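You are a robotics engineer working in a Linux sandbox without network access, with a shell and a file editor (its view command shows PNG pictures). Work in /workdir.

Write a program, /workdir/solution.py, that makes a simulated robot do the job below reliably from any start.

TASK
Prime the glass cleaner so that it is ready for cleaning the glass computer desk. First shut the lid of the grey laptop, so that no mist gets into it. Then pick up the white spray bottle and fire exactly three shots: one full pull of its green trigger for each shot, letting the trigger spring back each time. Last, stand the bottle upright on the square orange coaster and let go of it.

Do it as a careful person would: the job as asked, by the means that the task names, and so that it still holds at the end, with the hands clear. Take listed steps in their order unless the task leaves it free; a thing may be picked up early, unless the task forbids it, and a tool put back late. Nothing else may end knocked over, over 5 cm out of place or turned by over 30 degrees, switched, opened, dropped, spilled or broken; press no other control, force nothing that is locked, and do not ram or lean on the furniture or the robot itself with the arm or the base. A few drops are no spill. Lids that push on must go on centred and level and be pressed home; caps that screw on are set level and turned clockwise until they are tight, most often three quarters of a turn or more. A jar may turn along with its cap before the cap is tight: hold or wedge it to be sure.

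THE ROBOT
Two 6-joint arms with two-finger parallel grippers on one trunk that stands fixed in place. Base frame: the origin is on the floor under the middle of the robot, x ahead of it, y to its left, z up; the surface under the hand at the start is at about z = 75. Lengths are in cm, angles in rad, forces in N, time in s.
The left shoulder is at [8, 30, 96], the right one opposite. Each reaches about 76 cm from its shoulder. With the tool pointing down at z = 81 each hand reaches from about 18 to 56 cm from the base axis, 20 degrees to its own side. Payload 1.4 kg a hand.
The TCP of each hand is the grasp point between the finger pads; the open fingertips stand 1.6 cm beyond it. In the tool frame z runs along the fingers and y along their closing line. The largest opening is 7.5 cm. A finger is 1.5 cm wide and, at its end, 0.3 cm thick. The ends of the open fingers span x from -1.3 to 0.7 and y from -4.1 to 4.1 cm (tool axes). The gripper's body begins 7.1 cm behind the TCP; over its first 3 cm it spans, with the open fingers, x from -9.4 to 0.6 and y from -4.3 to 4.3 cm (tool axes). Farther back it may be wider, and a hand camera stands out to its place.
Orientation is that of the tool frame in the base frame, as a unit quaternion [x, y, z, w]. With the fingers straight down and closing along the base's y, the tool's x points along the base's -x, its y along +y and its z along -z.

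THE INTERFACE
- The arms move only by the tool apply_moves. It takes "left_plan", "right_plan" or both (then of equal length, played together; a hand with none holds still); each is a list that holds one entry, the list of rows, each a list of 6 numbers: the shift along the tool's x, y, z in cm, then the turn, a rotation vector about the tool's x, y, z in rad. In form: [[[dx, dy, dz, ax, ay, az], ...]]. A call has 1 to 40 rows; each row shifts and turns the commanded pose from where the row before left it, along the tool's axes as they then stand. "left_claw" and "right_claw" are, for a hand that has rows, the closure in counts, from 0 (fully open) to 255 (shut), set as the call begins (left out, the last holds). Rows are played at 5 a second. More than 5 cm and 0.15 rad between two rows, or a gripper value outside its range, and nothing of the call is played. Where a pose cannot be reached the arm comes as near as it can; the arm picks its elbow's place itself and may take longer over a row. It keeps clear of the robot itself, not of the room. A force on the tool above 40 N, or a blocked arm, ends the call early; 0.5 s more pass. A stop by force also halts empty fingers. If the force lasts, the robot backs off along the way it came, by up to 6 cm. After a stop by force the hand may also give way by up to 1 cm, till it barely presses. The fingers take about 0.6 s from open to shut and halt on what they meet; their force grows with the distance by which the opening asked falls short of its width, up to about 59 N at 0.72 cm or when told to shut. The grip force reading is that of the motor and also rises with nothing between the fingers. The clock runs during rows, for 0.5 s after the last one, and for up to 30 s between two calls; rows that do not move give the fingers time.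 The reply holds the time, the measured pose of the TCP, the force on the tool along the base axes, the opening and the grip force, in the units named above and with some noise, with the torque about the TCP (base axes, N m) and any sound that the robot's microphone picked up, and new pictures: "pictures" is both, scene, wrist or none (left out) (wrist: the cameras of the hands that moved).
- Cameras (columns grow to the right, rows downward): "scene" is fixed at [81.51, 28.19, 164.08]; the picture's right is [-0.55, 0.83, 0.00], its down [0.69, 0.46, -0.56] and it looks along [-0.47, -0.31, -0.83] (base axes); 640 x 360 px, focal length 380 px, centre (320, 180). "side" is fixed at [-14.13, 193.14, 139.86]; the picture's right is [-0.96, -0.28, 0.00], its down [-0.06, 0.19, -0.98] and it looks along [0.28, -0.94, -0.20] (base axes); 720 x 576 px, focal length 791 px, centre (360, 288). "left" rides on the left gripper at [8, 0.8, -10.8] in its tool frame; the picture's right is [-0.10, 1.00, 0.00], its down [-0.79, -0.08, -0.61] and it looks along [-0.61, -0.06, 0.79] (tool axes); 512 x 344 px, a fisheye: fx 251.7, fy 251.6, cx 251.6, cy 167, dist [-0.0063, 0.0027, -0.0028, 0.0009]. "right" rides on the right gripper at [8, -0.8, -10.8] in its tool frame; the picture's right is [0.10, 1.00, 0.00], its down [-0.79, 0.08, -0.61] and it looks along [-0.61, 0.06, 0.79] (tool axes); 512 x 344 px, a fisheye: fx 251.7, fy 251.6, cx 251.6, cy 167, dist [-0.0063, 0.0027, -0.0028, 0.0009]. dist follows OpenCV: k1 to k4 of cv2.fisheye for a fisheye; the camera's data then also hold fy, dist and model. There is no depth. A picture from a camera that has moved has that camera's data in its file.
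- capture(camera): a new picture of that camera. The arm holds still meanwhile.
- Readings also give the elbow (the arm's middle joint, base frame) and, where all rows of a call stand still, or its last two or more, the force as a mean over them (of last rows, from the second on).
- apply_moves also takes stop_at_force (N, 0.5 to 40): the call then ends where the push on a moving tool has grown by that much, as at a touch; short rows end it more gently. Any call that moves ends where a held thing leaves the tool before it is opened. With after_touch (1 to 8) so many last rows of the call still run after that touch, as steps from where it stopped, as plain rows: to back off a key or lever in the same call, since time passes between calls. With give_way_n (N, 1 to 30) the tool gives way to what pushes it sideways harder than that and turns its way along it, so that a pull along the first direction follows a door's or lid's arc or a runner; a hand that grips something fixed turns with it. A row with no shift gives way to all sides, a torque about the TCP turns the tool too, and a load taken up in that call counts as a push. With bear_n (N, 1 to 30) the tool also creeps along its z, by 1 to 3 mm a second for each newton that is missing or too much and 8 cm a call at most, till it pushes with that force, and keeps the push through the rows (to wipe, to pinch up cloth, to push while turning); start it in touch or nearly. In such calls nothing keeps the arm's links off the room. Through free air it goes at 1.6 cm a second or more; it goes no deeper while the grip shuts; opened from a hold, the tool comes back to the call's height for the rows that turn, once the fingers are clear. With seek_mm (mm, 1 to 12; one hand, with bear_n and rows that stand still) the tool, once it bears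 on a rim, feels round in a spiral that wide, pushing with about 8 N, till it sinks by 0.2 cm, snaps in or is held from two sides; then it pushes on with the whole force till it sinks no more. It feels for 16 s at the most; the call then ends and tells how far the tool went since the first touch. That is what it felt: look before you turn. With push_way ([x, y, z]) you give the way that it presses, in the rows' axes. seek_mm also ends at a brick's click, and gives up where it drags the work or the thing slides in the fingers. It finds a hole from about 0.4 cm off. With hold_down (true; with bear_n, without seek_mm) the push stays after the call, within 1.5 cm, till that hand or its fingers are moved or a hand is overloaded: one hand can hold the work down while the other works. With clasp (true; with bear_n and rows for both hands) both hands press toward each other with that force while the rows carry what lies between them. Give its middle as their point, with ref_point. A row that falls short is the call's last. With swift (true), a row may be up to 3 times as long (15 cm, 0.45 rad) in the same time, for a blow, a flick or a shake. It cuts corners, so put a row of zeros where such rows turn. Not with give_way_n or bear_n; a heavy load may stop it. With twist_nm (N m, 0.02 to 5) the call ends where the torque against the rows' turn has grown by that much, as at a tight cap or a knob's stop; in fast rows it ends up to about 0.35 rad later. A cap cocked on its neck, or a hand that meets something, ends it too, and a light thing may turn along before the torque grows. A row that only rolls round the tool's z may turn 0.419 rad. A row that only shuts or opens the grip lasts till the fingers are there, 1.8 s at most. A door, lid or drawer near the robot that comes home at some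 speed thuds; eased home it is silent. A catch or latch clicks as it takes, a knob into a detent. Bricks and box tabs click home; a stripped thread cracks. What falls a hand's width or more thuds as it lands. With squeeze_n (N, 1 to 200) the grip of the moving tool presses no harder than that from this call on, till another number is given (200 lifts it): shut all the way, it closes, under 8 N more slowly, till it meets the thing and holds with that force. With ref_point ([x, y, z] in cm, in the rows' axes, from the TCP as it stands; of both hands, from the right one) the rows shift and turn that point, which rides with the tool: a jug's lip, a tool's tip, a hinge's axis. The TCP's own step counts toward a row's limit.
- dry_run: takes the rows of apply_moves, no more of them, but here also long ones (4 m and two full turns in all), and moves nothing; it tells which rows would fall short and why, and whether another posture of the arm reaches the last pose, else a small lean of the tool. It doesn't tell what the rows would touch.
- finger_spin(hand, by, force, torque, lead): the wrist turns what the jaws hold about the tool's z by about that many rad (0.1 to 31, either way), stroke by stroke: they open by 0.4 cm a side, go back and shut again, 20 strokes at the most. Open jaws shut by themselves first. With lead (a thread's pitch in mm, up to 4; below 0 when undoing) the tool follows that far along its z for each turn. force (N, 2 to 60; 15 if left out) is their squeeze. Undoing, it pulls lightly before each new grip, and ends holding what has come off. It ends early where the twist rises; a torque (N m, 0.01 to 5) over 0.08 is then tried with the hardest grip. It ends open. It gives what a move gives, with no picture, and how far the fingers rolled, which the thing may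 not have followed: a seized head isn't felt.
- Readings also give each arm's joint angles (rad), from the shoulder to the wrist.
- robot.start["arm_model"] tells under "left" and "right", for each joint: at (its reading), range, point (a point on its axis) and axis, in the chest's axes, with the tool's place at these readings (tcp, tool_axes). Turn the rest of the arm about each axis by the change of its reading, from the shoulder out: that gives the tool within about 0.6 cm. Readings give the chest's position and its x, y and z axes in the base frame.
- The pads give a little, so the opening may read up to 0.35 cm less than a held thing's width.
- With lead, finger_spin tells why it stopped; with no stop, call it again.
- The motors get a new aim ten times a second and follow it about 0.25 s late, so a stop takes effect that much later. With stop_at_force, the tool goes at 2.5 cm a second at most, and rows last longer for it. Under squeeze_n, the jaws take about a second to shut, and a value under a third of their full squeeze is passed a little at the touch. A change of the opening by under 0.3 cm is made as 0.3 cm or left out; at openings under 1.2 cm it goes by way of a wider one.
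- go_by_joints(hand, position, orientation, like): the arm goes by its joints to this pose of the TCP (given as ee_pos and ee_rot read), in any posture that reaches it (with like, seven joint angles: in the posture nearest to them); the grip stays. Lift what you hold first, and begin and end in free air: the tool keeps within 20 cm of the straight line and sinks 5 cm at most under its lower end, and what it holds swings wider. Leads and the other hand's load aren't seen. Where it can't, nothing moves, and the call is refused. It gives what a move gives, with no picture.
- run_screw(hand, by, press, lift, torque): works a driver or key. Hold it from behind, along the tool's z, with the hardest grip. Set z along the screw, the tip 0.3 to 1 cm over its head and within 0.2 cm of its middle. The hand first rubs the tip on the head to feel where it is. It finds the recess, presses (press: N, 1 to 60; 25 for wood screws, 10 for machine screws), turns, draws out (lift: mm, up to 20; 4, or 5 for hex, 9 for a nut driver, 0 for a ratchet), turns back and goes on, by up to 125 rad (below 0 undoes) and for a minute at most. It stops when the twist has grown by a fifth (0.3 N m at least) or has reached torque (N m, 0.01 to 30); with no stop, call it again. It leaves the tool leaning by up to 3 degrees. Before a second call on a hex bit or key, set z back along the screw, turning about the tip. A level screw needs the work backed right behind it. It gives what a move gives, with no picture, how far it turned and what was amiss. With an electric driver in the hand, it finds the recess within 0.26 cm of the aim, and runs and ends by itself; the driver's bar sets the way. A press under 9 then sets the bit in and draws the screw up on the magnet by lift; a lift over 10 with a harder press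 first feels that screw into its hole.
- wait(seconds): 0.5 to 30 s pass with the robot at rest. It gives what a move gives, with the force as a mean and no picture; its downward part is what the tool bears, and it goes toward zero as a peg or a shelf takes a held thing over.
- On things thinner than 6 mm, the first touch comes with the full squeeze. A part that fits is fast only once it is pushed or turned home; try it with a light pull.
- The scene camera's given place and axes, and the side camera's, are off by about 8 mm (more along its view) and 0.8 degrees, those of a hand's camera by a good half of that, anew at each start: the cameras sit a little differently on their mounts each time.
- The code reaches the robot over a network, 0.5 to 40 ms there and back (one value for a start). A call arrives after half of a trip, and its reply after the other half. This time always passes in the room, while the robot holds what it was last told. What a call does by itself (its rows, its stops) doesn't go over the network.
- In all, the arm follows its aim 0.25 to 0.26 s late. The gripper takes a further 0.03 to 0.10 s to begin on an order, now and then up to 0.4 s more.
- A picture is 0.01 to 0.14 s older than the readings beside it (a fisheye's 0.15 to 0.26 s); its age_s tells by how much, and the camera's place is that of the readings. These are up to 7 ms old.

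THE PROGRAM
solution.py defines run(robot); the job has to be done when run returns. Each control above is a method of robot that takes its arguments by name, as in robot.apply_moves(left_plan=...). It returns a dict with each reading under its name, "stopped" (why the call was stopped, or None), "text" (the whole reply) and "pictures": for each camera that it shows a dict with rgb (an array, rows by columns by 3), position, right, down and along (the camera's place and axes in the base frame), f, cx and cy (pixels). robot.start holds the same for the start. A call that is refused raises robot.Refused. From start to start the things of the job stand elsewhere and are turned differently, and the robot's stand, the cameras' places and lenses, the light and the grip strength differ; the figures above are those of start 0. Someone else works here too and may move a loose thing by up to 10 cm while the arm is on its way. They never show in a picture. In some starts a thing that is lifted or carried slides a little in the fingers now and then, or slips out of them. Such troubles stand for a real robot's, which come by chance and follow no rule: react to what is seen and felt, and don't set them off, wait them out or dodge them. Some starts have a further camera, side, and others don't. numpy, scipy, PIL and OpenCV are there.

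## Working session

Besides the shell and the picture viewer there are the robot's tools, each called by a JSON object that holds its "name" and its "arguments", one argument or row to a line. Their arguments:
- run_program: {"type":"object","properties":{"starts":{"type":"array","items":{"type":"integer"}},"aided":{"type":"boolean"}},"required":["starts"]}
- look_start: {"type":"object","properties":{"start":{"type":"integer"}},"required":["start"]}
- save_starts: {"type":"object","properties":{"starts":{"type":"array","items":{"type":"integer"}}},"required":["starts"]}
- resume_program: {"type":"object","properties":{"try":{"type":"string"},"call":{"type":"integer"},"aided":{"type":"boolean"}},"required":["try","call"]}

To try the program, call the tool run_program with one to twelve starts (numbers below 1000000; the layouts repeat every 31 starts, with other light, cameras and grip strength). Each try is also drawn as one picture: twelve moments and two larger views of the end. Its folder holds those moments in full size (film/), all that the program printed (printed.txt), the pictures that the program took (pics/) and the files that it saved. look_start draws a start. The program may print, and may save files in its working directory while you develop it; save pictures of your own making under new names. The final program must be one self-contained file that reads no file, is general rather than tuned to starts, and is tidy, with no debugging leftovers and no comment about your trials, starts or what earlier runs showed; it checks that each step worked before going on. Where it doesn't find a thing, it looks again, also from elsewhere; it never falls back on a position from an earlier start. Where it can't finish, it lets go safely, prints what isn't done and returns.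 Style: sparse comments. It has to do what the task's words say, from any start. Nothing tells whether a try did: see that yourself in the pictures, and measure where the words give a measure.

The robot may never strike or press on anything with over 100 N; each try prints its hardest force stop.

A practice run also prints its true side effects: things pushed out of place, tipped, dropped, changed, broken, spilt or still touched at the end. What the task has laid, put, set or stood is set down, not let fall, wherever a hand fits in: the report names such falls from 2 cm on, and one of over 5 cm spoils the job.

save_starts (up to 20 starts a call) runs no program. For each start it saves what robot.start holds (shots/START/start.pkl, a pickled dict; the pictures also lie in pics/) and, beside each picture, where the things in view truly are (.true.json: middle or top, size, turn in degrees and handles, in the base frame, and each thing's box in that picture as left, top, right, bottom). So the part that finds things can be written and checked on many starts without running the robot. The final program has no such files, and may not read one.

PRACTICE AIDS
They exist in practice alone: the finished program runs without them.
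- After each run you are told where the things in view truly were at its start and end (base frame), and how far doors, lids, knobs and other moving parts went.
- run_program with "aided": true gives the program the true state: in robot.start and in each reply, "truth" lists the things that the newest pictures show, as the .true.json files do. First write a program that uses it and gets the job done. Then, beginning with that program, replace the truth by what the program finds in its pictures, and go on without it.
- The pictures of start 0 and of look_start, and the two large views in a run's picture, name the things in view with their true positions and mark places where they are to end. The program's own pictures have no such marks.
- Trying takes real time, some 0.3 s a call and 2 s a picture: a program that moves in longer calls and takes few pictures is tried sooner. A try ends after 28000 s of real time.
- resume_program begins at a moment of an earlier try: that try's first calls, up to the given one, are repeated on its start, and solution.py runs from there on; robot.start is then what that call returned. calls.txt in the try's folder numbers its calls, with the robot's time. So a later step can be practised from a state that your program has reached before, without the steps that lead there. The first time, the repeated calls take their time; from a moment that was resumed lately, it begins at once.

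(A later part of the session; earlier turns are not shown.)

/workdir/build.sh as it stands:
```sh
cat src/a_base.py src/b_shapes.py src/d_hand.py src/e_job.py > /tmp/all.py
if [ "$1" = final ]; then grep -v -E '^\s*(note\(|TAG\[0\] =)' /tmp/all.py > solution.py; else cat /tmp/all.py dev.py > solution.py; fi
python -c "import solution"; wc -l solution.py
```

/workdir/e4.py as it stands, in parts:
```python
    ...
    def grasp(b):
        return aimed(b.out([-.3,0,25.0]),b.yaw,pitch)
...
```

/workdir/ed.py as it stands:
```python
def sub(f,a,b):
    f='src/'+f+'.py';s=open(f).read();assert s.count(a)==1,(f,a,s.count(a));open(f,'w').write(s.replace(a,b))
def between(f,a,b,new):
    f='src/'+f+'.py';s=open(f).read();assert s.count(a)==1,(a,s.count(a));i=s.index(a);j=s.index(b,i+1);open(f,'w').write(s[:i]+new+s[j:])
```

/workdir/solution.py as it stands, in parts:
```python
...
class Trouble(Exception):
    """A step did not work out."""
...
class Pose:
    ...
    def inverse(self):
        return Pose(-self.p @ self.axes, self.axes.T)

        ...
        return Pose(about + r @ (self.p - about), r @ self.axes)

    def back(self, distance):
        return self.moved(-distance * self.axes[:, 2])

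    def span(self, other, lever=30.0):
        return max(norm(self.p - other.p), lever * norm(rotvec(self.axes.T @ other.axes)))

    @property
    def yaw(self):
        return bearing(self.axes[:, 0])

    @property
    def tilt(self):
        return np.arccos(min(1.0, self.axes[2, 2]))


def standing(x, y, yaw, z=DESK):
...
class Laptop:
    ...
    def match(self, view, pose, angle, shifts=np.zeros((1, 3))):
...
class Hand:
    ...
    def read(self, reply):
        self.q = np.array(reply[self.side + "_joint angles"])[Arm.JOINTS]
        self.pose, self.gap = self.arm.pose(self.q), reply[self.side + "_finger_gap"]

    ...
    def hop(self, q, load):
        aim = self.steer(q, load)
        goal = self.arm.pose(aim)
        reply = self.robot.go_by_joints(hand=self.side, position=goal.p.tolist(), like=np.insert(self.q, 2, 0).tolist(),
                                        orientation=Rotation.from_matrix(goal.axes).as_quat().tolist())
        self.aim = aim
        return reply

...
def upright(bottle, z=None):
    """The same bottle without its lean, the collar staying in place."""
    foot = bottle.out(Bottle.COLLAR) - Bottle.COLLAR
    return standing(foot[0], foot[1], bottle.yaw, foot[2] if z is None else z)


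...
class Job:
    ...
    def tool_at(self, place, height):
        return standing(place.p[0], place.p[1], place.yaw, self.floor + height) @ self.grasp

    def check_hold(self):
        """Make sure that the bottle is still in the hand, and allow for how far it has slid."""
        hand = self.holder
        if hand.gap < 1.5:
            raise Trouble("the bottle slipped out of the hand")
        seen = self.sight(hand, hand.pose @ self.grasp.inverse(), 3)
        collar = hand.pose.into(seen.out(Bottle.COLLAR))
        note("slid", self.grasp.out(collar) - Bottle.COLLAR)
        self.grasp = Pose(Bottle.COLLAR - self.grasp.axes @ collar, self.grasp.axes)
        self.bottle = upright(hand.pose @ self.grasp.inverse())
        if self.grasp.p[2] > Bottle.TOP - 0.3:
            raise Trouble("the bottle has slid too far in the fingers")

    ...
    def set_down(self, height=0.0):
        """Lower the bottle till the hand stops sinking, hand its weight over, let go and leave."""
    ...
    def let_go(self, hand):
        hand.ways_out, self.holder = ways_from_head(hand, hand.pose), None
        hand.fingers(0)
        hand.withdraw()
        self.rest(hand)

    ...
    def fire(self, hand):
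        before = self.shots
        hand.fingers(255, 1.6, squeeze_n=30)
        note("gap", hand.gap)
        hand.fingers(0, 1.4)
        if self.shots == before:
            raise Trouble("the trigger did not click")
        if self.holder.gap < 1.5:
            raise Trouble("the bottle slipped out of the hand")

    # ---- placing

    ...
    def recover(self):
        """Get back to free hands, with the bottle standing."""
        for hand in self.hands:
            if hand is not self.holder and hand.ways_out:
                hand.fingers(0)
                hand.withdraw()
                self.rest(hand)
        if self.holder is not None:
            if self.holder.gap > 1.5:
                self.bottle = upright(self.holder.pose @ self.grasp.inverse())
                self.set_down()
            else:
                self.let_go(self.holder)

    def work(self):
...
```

```bash
cd /workdir && sh build.sh final && awk 'length>120{print NR": "length}' solution.py; grep -n -E 'note\(|TAG|truth|pickle|open\(|#' solution.py; python - <<'EOF'
import ast,re,collections
src=open('/workdir/solution.py').read();t=ast.parse(src)
names=collections.Counter(re.findall(r'[A-Za-z_]\w*',src))
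print('used once:',[n.name for n in ast.walk(t) if isinstance(n,(ast.FunctionDef,ast.ClassDef)) and names[n.name]<2])
for f in ast.walk(t):
    if isinstance(f,ast.FunctionDef):
        st={n.id for n in ast.walk(f) if isinstance(n,ast.Name) and isinstance(n.ctx,ast.Store)}|{a.arg for a in f.args.args}
        ld={n.id for n in ast.walk(f) if isinstance(n,ast.Name) and isinstance(n.ctx,ast.Load)}
        if st-ld-{'_','self'}: print(f.name,st-ld-{'_','self'})
attrs=collections.Counter(n.attr for n in ast.walk(t) if isinstance(n,ast.Attribute) and isinstance(n.ctx,ast.Load))
print('attrs never read:',{n.attr for n in ast.walk(t) if isinstance(n,ast.Attribute) and isinstance(n.ctx,ast.Store) and not attrs[n.attr]})
EOF
sed -n '/^class Hand/,/def calibrate/p' solution.py
```

```text
1146 solution.py
36:# ---------------------------------------------------------------- geometry
179:# ---------------------------------------------------------------- pictures
253:# ---------------------------------------------------------------- finding things
545:# ---------------------------------------------------------------- the hands
642:        # A loaded arm sticks under short rows and then counts as blocked.
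716:# ---------------------------------------------------------------- the job
778:    # ---- looking
840:    # ---- the lid
885:    # ---- holding the bottle
1004:    # ---- spraying
1051:    # ---- placing
1098:    # ---- the whole
used once: ['run', '__matmul__']
attrs never read: set()
class Hand:
    """One arm, steered in joint space so that friction and sag can be made up for."""

    FRICTION = np.array([0.15, 0.4, 0.42, 0.35, 0.3, 0.2]) * DEG
    WEIGHT = 8.0
    STIFFNESS = np.array([80, 80, 80, 15, 15, 15]) * 100.0
    FINGER = [[(0.79, 3.95, 1.6), (0.79, 4.47, -1.37), 14], [(0.79, 4.47, -1.37), (0.79, 5.99, -5.09), 16],
              [(0.79, 5.99, -5.09), (0.79, 6.1, -6.2), 4], [(0.79, 3.66, 1.4), (0.79, 4.09, -6.15), 14],
              [(-0.34, 3.79, 1.65), (-1.66, 3.81, 0.4), 6], [(-1.66, 3.81, 0.4), (-3.16, 3.91, -1.3), 6],
              [(-3.16, 3.91, -1.3), (-4.46, 3.97, -3.0), 6]]

    def __init__(self, robot, side):
        self.robot, self.side, self.other = robot, side, None
        self.sign = 1 if side == "left" else -1
        self.arm = Arm(robot.start, side)
        self.read(robot.start)
        self.meant = self.aim = self.q
        self.trim, self.droop, self.way, self.load = np.zeros(6), np.zeros(6), np.zeros(6), 0.0
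        self.mount, self.finger_views = np.zeros(6), []
        self.ways_out, self.clicks = [], 0
        if side in robot.start["pictures"]:
            self.calibrate(View(robot.start["pictures"][side]))

    def read(self, reply):
        self.q = np.array(reply[self.side + "_joint angles"])[Arm.JOINTS]
        self.pose, self.gap = self.arm.pose(self.q), reply[self.side + "_finger_gap"]

    def listen(self, reply):
        self.clicks += any("click" in line for line in reply["text"].splitlines() if line.startswith("heard"))
        return reply

    def offset(self, q, load):
        """How far the motors must aim beyond q with this share of the bottle's weight."""
        tool, points, axes = self.arm.chain(q)
        sag = self.WEIGHT * np.cross(axes, tool.p - points)[:, 2] / self.STIFFNESS
        return self.trim + self.FRICTION * self.way + load * (sag + self.droop)

    def steer(self, q, load):
        """Take q as the next joint angles to be reached; gives the pose that has to be commanded for it."""
        self.way = np.where(abs(q - self.meant) > 0.05 * DEG, np.sign(q - self.meant), self.way)
        self.meant, self.load = q, load
        return np.clip(q + self.offset(q, load), self.arm.low + 0.005, self.arm.high - 0.005)

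    def take_in(self, reply):
        """Note the readings after a move. A stop resets both hands' commanded poses, so these are set anew."""
        self.read(self.listen(reply))
        self.other.read(reply)
        if reply["stopped"] or "out of reach" in reply["text"]:
            self.way, self.meant = np.zeros(6), self.q
            for hand in sorted((self, self.other), key=lambda hand: -hand.load):
                hand.aim = hand.q
                with contextlib.suppress(self.robot.Refused):
                    hand.read(hand.hop(hand.meant, hand.load * (hand.gap > 1)))
            raise Stopped(f"the {self.side} arm stopped early ({reply['stopped'] or 'out of reach'})")

    def play(self, rows, claw=None, **options):
        if claw is not None:
            options[self.side + "_claw"] = claw
        self.take_in(self.robot.apply_moves(**{self.side + "_plan": [rows]}, **options))

    def hop(self, q, load):
        aim = self.steer(q, load)
        goal = self.arm.pose(aim)
        reply = self.robot.go_by_joints(hand=self.side, position=goal.p.tolist(), like=np.insert(self.q, 2, 0).tolist(),
                                        orientation=Rotation.from_matrix(goal.axes).as_quat().tolist())
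        self.aim = aim
        return reply

    def glide(self, steps):
        """Play the steps, each a pair of joint angles and load, as rows."""
        rows, aim = [], self.aim
        for i, step in enumerate(steps, 1):
            tool, aim = self.arm.pose(aim), self.steer(*step)
            ahead = tool.inverse() @ self.arm.pose(aim)
            parts = int(max(norm(ahead.p) / 4.5, norm(rotvec(ahead.axes)) / 0.14)) + 1
            turn = rotvec(ahead.axes) / parts
            rows += [[*(ahead.p / parts @ rot(k * turn)).tolist(), *turn.tolist()] for k in range(parts)]
            if i == len(steps) or len(rows) > 34:
                self.play(rows)
                rows, self.aim = [], aim

    def follow(self, path, speed=15.0, load=None, free=True):
        """Run along a joint path from self.meant. Free moves teach the arm's offsets; moves into touch do not."""
        path, first = np.array(path), self.load
        last = first if load is None else load
        poses = [self.arm.pose(q) for q in path]
        lengths = np.cumsum([0] + [a.span(b) + 1e-6 for a, b in zip(poses, poses[1:])])

        def steps(count, eased):
            shares = np.arange(1, count + 1) / count
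            if eased:
                shares = (1 - np.cos(np.pi * shares)) / 2
            angles = np.array([np.interp(shares * lengths[-1], lengths, column) for column in path.T]).T
            return list(zip(angles, first + shares * (last - first)))

        # A loaded arm sticks under short rows and then counts as blocked.
        if min(first, last) > 0.5 and lengths[-1] < 6:
            for step in steps(int(lengths[-1] / 1.5) + 1, False):
                self.take_in(self.hop(*step))
        else:
            self.glide(steps(int(2.5 * np.pi * (lengths[-1] + 3 * abs(last - first)) / speed) + 1, last == first))
        self.read(self.listen(self.robot.wait(seconds=0.5)))
        if free:
            if self.load > 0.5:
                self.droop = self.droop + self.meant - self.q
            else:
                self.trim = self.trim + self.meant - self.q
            self.meant = self.q

    def move(self, *goals, within=None, **options):
        """Straight lines through the poses; `within` asks for the last to be met that closely."""
        path, whole = self.arm.route(self.meant, goals)
        if not whole:
            raise Trouble(f"the {self.side} arm cannot reach {goals[-1].p.round()}")
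        self.follow(path, **options)
        for _ in range(4):
            if within is None or self.pose.span(goals[-1], 10) < within:
                break
            self.follow([self.meant, path[-1]], speed=10)

    def swing(self, *choices):
        """A long move through free air to the first pose in reach, straight if the joints allow it."""
        for goal in choices:
            end = self.arm.solve(goal)
            if end is not None:
                path, whole = self.arm.route(self.meant, [goal])
                return self.follow(path if whole else np.linspace(self.meant, end, 16))
        raise Trouble(f"the {self.side} arm cannot reach {choices[0].p.round()}")

    def withdraw(self):
        """Leave the work by the first of the noted ways that is in reach, or by the last as far as it goes."""
        if self.ways_out:
            routes = [self.arm.route(self.meant, way) for way in self.ways_out]
            self.follow(next((path for path, whole in routes if whole), routes[-1][0]), speed=9, load=0.0)
        self.ways_out = []

    def fingers(self, closure, seconds=1.0, **options):
        self.play([[0.0] * 6] * round(5 * seconds), claw=closure, **options)

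    def calibrate(self, view):
```

```bash
cd /workdir && python - <<'EOF'
from ed import *
sub('d_hand', '"""Take q as the next joint angles to be reached; gives the pose that has to be commanded for it."""',
    '"""Take q as the next joint angles to be reached; gives the angles that the motors must aim at."""')
sub('d_hand', '''    FINGER = [[''', '''    # Edges of an open finger in the tool's frame: both ends, and how many points to match.
    FINGER = [[''')
sub('d_hand', '''        self.read(self.listen(self.robot.wait(seconds=0.5)))
''', '''        self.read(self.listen(self.robot.wait(seconds=0.5)))
        self.check_grip()
''')
sub('d_hand', '''    def listen(self, reply):''', '''    @property
    def empty(self):
        return self.gap < 1.5

    def check_grip(self):
        if self.load > 0.5 and self.empty:
            raise Trouble("the bottle slipped out of the hand")

    def listen(self, reply):''')
sub('d_hand', "hand.hop(hand.meant, hand.load * (hand.gap > 1))", "hand.hop(hand.meant, 0.0 if hand.empty else hand.load)")
sub('e_job', '''        hand = self.holder
        if hand.gap < 1.5:
            raise Trouble("the bottle slipped out of the hand")
        seen =''', '''        hand = self.holder
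        seen =''')
sub('e_job', '''        if self.holder.gap < 1.5:
            raise Trouble("the bottle slipped out of the hand")

''', '''        self.holder.check_grip()

''')
sub('e_job', '''        for _ in range(4):
            goal = self.tool_at(self.bottle, height - 0.2)
''', '''        for _ in range(4):
            if hand.empty:
                break
            goal = self.tool_at(self.bottle, height - 0.2)
''')
sub('e_job', '''            if self.holder.gap > 1.5:
                self.bottle = upright(self.holder.pose @ self.grasp.inverse())
                self.set_down()
            else:
                self.let_go(self.holder)
''', '''            if self.holder.empty:
                self.let_go(self.holder)
            else:
                self.bottle = upright(self.holder.pose @ self.grasp.inverse())
                self.set_down()
''')
EOF
sh build.sh final && sed -n '/^class Job/,$p' solution.py | sed -n '/def pick_up/,$p'
```

```text
1155 solution.py
    def pick_up(self, hand, grasp):
        self.clear(hand.other)
        bottle = self.first_sight(hand, self.bottle @ grasp)
        hand.ways_out = [[hand.pose]]
        hand.move(*orbit(hand, bottle @ grasp), speed=10)
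        for step in range(6):
            hand.ways_out = ways_from_head(hand, hand.pose)
            bottle, before = self.sight(hand, bottle, 4, (0, -12, 12)), bottle
            if apart(upright(bottle), upright(before)) > 3:
                raise Trouble("the bottle was moved")
            if hand.pose.span(bottle @ grasp, 5) < 0.25 + 0.15 * step:
                break
            hand.move(stand_off(bottle @ grasp, 0 if step else 3), within=0.25, speed=8)
        else:
            raise Trouble("the fingers do not settle round the bottle's head")
        hand.fingers(255, 1.4, squeeze_n=200)
        if not 1.7 < hand.gap < 3.0:
            raise Trouble("the fingers did not close on the bottle's head")
        self.bottle = upright(self.sight(hand, bottle, 2, (0, -24, 24)))
        self.holder, self.floor, self.grasp = hand, self.bottle.p[2], self.bottle.inverse() @ hand.pose
        hand.droop = np.zeros(6)
        hand.move(self.tool_at(self.bottle, self.CARRY), load=1.0, speed=6, within=0.5)
        self.check_hold()

    def tool_at(self, place, height):
        return standing(place.p[0], place.p[1], place.yaw, self.floor + height) @ self.grasp

    def check_hold(self):
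        """Make sure that the bottle is still in the hand, and allow for how far it has slid."""
        hand = self.holder
        seen = self.sight(hand, hand.pose @ self.grasp.inverse(), 3)
        collar = hand.pose.into(seen.out(Bottle.COLLAR))
        self.grasp = Pose(Bottle.COLLAR - self.grasp.axes @ collar, self.grasp.axes)
        self.bottle = upright(hand.pose @ self.grasp.inverse())
        if self.grasp.p[2] > Bottle.TOP - 0.3:
            raise Trouble("the bottle has slid too far in the fingers")

    def carry(self, place, height):
        route, here = [], self.bottle
        for f in (1 / 4, 1 / 2, 3 / 4) if apart(here, place) > 4 else ():
            x, y, _ = here.p + f * (place.p - here.p)
            yaw = here.yaw + f * wrap(place.yaw - here.yaw)
            route.append(self.tool_at(standing(min(x, self.lane + 1), y, yaw), self.CARRY))
        self.holder.move(*route, self.tool_at(place, height), speed=8, within=0.35)
        self.check_hold()

    def set_down(self, height=0.0):
        """Lower the bottle till the hand stops sinking, hand its weight over, let go and leave."""
        hand = self.holder
        with contextlib.suppress(Trouble, self.robot.Refused):
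            hand.move(self.tool_at(self.bottle, height + 0.3), speed=2.5, free=False)
        for _ in range(4):
            if hand.empty:
                break
            goal = self.tool_at(self.bottle, height - 0.2)
            with contextlib.suppress(Stopped):
                hand.move(goal, load=0.0, speed=2.5, free=False)
            short = hand.pose.p[2] - goal.p[2]
            if short > -0.4 and hand.load == 0:
                break
            height += short
        self.let_go(hand)

    def let_go(self, hand):
        hand.ways_out, self.holder = ways_from_head(hand, hand.pose), None
        hand.fingers(0)
        hand.withdraw()
        self.rest(hand)

    # ---- spraying

    def plan_spray(self):
        holder, helper = self.holder, self.holder.other

        def worth(place):
            pinch = place.moved(self.SPRAY * UP) @ trigger_pinch(helper)
            room = min(0.3, helper.arm.slack(pinch, pinch.back(13)), holder.arm.slack(self.tool_at(place, self.SPRAY)))
            return room - 0.04 * (apart(place, self.coaster) < 12) - 0.001 * apart(place, self.bottle)

        return max((standing(self.lane, y, -holder.sign * yaw * DEG)
                    for y in range(-20, 21, 4) for yaw in range(10, 61, 10)), key=worth)

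    def spray(self):
        self.carry(self.plan_spray(), self.SPRAY)
        hand = self.holder.other
        pinch, bottle = trigger_pinch(hand), self.bottle
        hand.swing(*((bottle @ pinch).back(distance).moved(UP) for distance in (13, 11, 9)))
        hand.ways_out = [[(bottle @ pinch).back(13)]]
        for distance, span in zip((8, 4, 4, 4, 4), (7, 4, 3, 3, 3)):
            bottle = self.sight(hand, bottle, span, calibrate=distance > 4)
            goal = (bottle @ pinch).back(distance)
            if distance == 4 and hand.pose.span(goal, 6) < 0.3:
                break
            hand.move(goal, within=0.15, speed=7)
        hand.ways_out = [[(bottle @ pinch).back(13)]]
        hand.move(bottle @ pinch, within=0.3, speed=4)
        for _ in range(self.SHOTS + 4):
            if self.shots >= self.SHOTS:
                return hand.withdraw()
            bottle = self.sight(hand, bottle, 2)
            off = pinch.into(bottle.into(hand.pose.p))
            if (abs(off) > [0.65, 0.9, 0.7]).any():
                hand.move(bottle @ pinch, within=0.3, speed=3)
            else:
                self.fire(hand)
        raise Trouble("the fingers do not settle round the trigger")

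    def fire(self, hand):
        before = self.shots
        hand.fingers(255, 1.6, squeeze_n=30)
        hand.fingers(0, 1.4)
        if self.shots == before:
            raise Trouble("the trigger did not click")
        self.holder.check_grip()

    # ---- placing

    def coaster_views(self, hand):
        yield from self.fixed_views("scene")
        for heading in np.array([55, 35, 70]) * -hand.sign * DEG:
            over = aimed([*self.coaster.p[:2], 104], heading, 52 * DEG)
            station = over.moved(-26 * rot(heading * UP)[:, 0])
            if hand.arm.slack(station) > 0.1:
                hand.swing(station)
                yield hand.look()
        self.rest(hand)
        yield from self.fixed_views("side")

    def miss(self, hand, height):
        """The bottle and the level way from its foot to the coaster's middle, both from one picture."""
        def measure(view):
            quality, bottle = self.bottle_shape.track(view, self.bottle, 5, (0, -12, 12))
            other, coaster = Coaster(self.bottle_shape, bottle).find(view)
            if coaster is None:
                return (0.0,)
            ray = unit(bottle.p - view.eye.p)
            foot = bottle.p + ray * (coaster.p[2] + height - bottle.p[2]) * ray[2] / (ray[2] ** 2 + 0.1)
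            return min(quality / 0.5, other / 0.6), bottle, (coaster.p - foot) * [1, 1, 0]

        return self.find("bottle and the coaster together", measure, self.coaster_views(hand), 1.0, 0.7)

    def place(self):
        holder, helper = self.holder, self.holder.other
        self.rest(helper)
        for attempt in range(6):
            _, way = self.miss(helper, self.bottle.p[2] - self.floor - Coaster.THICKNESS)
            if attempt > 0 and norm(way) < 0.5 + 0.15 * attempt:
                break
            self.coaster = place = self.bottle.moved(way)
            if norm(way) > 3:
                self.rest(helper)
                places = [standing(*place.p[:2], -holder.sign * yaw * DEG) for yaw in range(0, 91, 10)]
                place = max(places, key=lambda place: self.room(holder, place, self.grasp))
            self.carry(place, self.HOVER)
        self.set_down(Coaster.THICKNESS)
        self.bottle = upright(self.bottle, DESK + Coaster.THICKNESS)
        bottle, way = self.miss(helper, 0.0)
        self.rest(helper)
        if norm(way) > 2.0 or bottle.tilt > 8 * DEG:
            raise Trouble("the bottle does not stand in the middle of the coaster")
        self.placed = True

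    # ---- the whole

    def recover(self):
        """Get back to free hands, with the bottle standing."""
        for hand in self.hands:
            if hand is not self.holder and hand.ways_out:
                hand.fingers(0)
                hand.withdraw()
                self.rest(hand)
        if self.holder is not None:
            if self.holder.empty:
                self.let_go(self.holder)
            else:
                self.bottle = upright(self.holder.pose @ self.grasp.inverse())
                self.set_down()

    def work(self):
        if not self.awake:
            self.wake()
        if not self.lid_shut:
            self.shut_lid()
        self.take_bottle()
        if self.shots < self.SHOTS:
            self.spray()
        self.place()

    def left_to_do(self):
        steps = {"the laptop's lid is not shut": self.lid_shut,
                 f"{self.shots} of {self.SHOTS} shots are fired": self.shots == self.SHOTS,
                 "the bottle is not on the coaster": self.placed}
        return [step for step, done in steps.items() if not done]


def run(robot):
    job = Job(robot)

    def attempt(step):
        try:
            step()
        except (Trouble, robot.Refused) as trouble:
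            print(f"Setback: {trouble}.")
            return False
        return True

    for _ in range(12):
        if attempt(job.work) or not any(attempt(job.recover) for _ in range(3)):
            break
    undone = job.left_to_do()
    print(f"Not done: {'; '.join(undone)}." if undone else "Done.")
```

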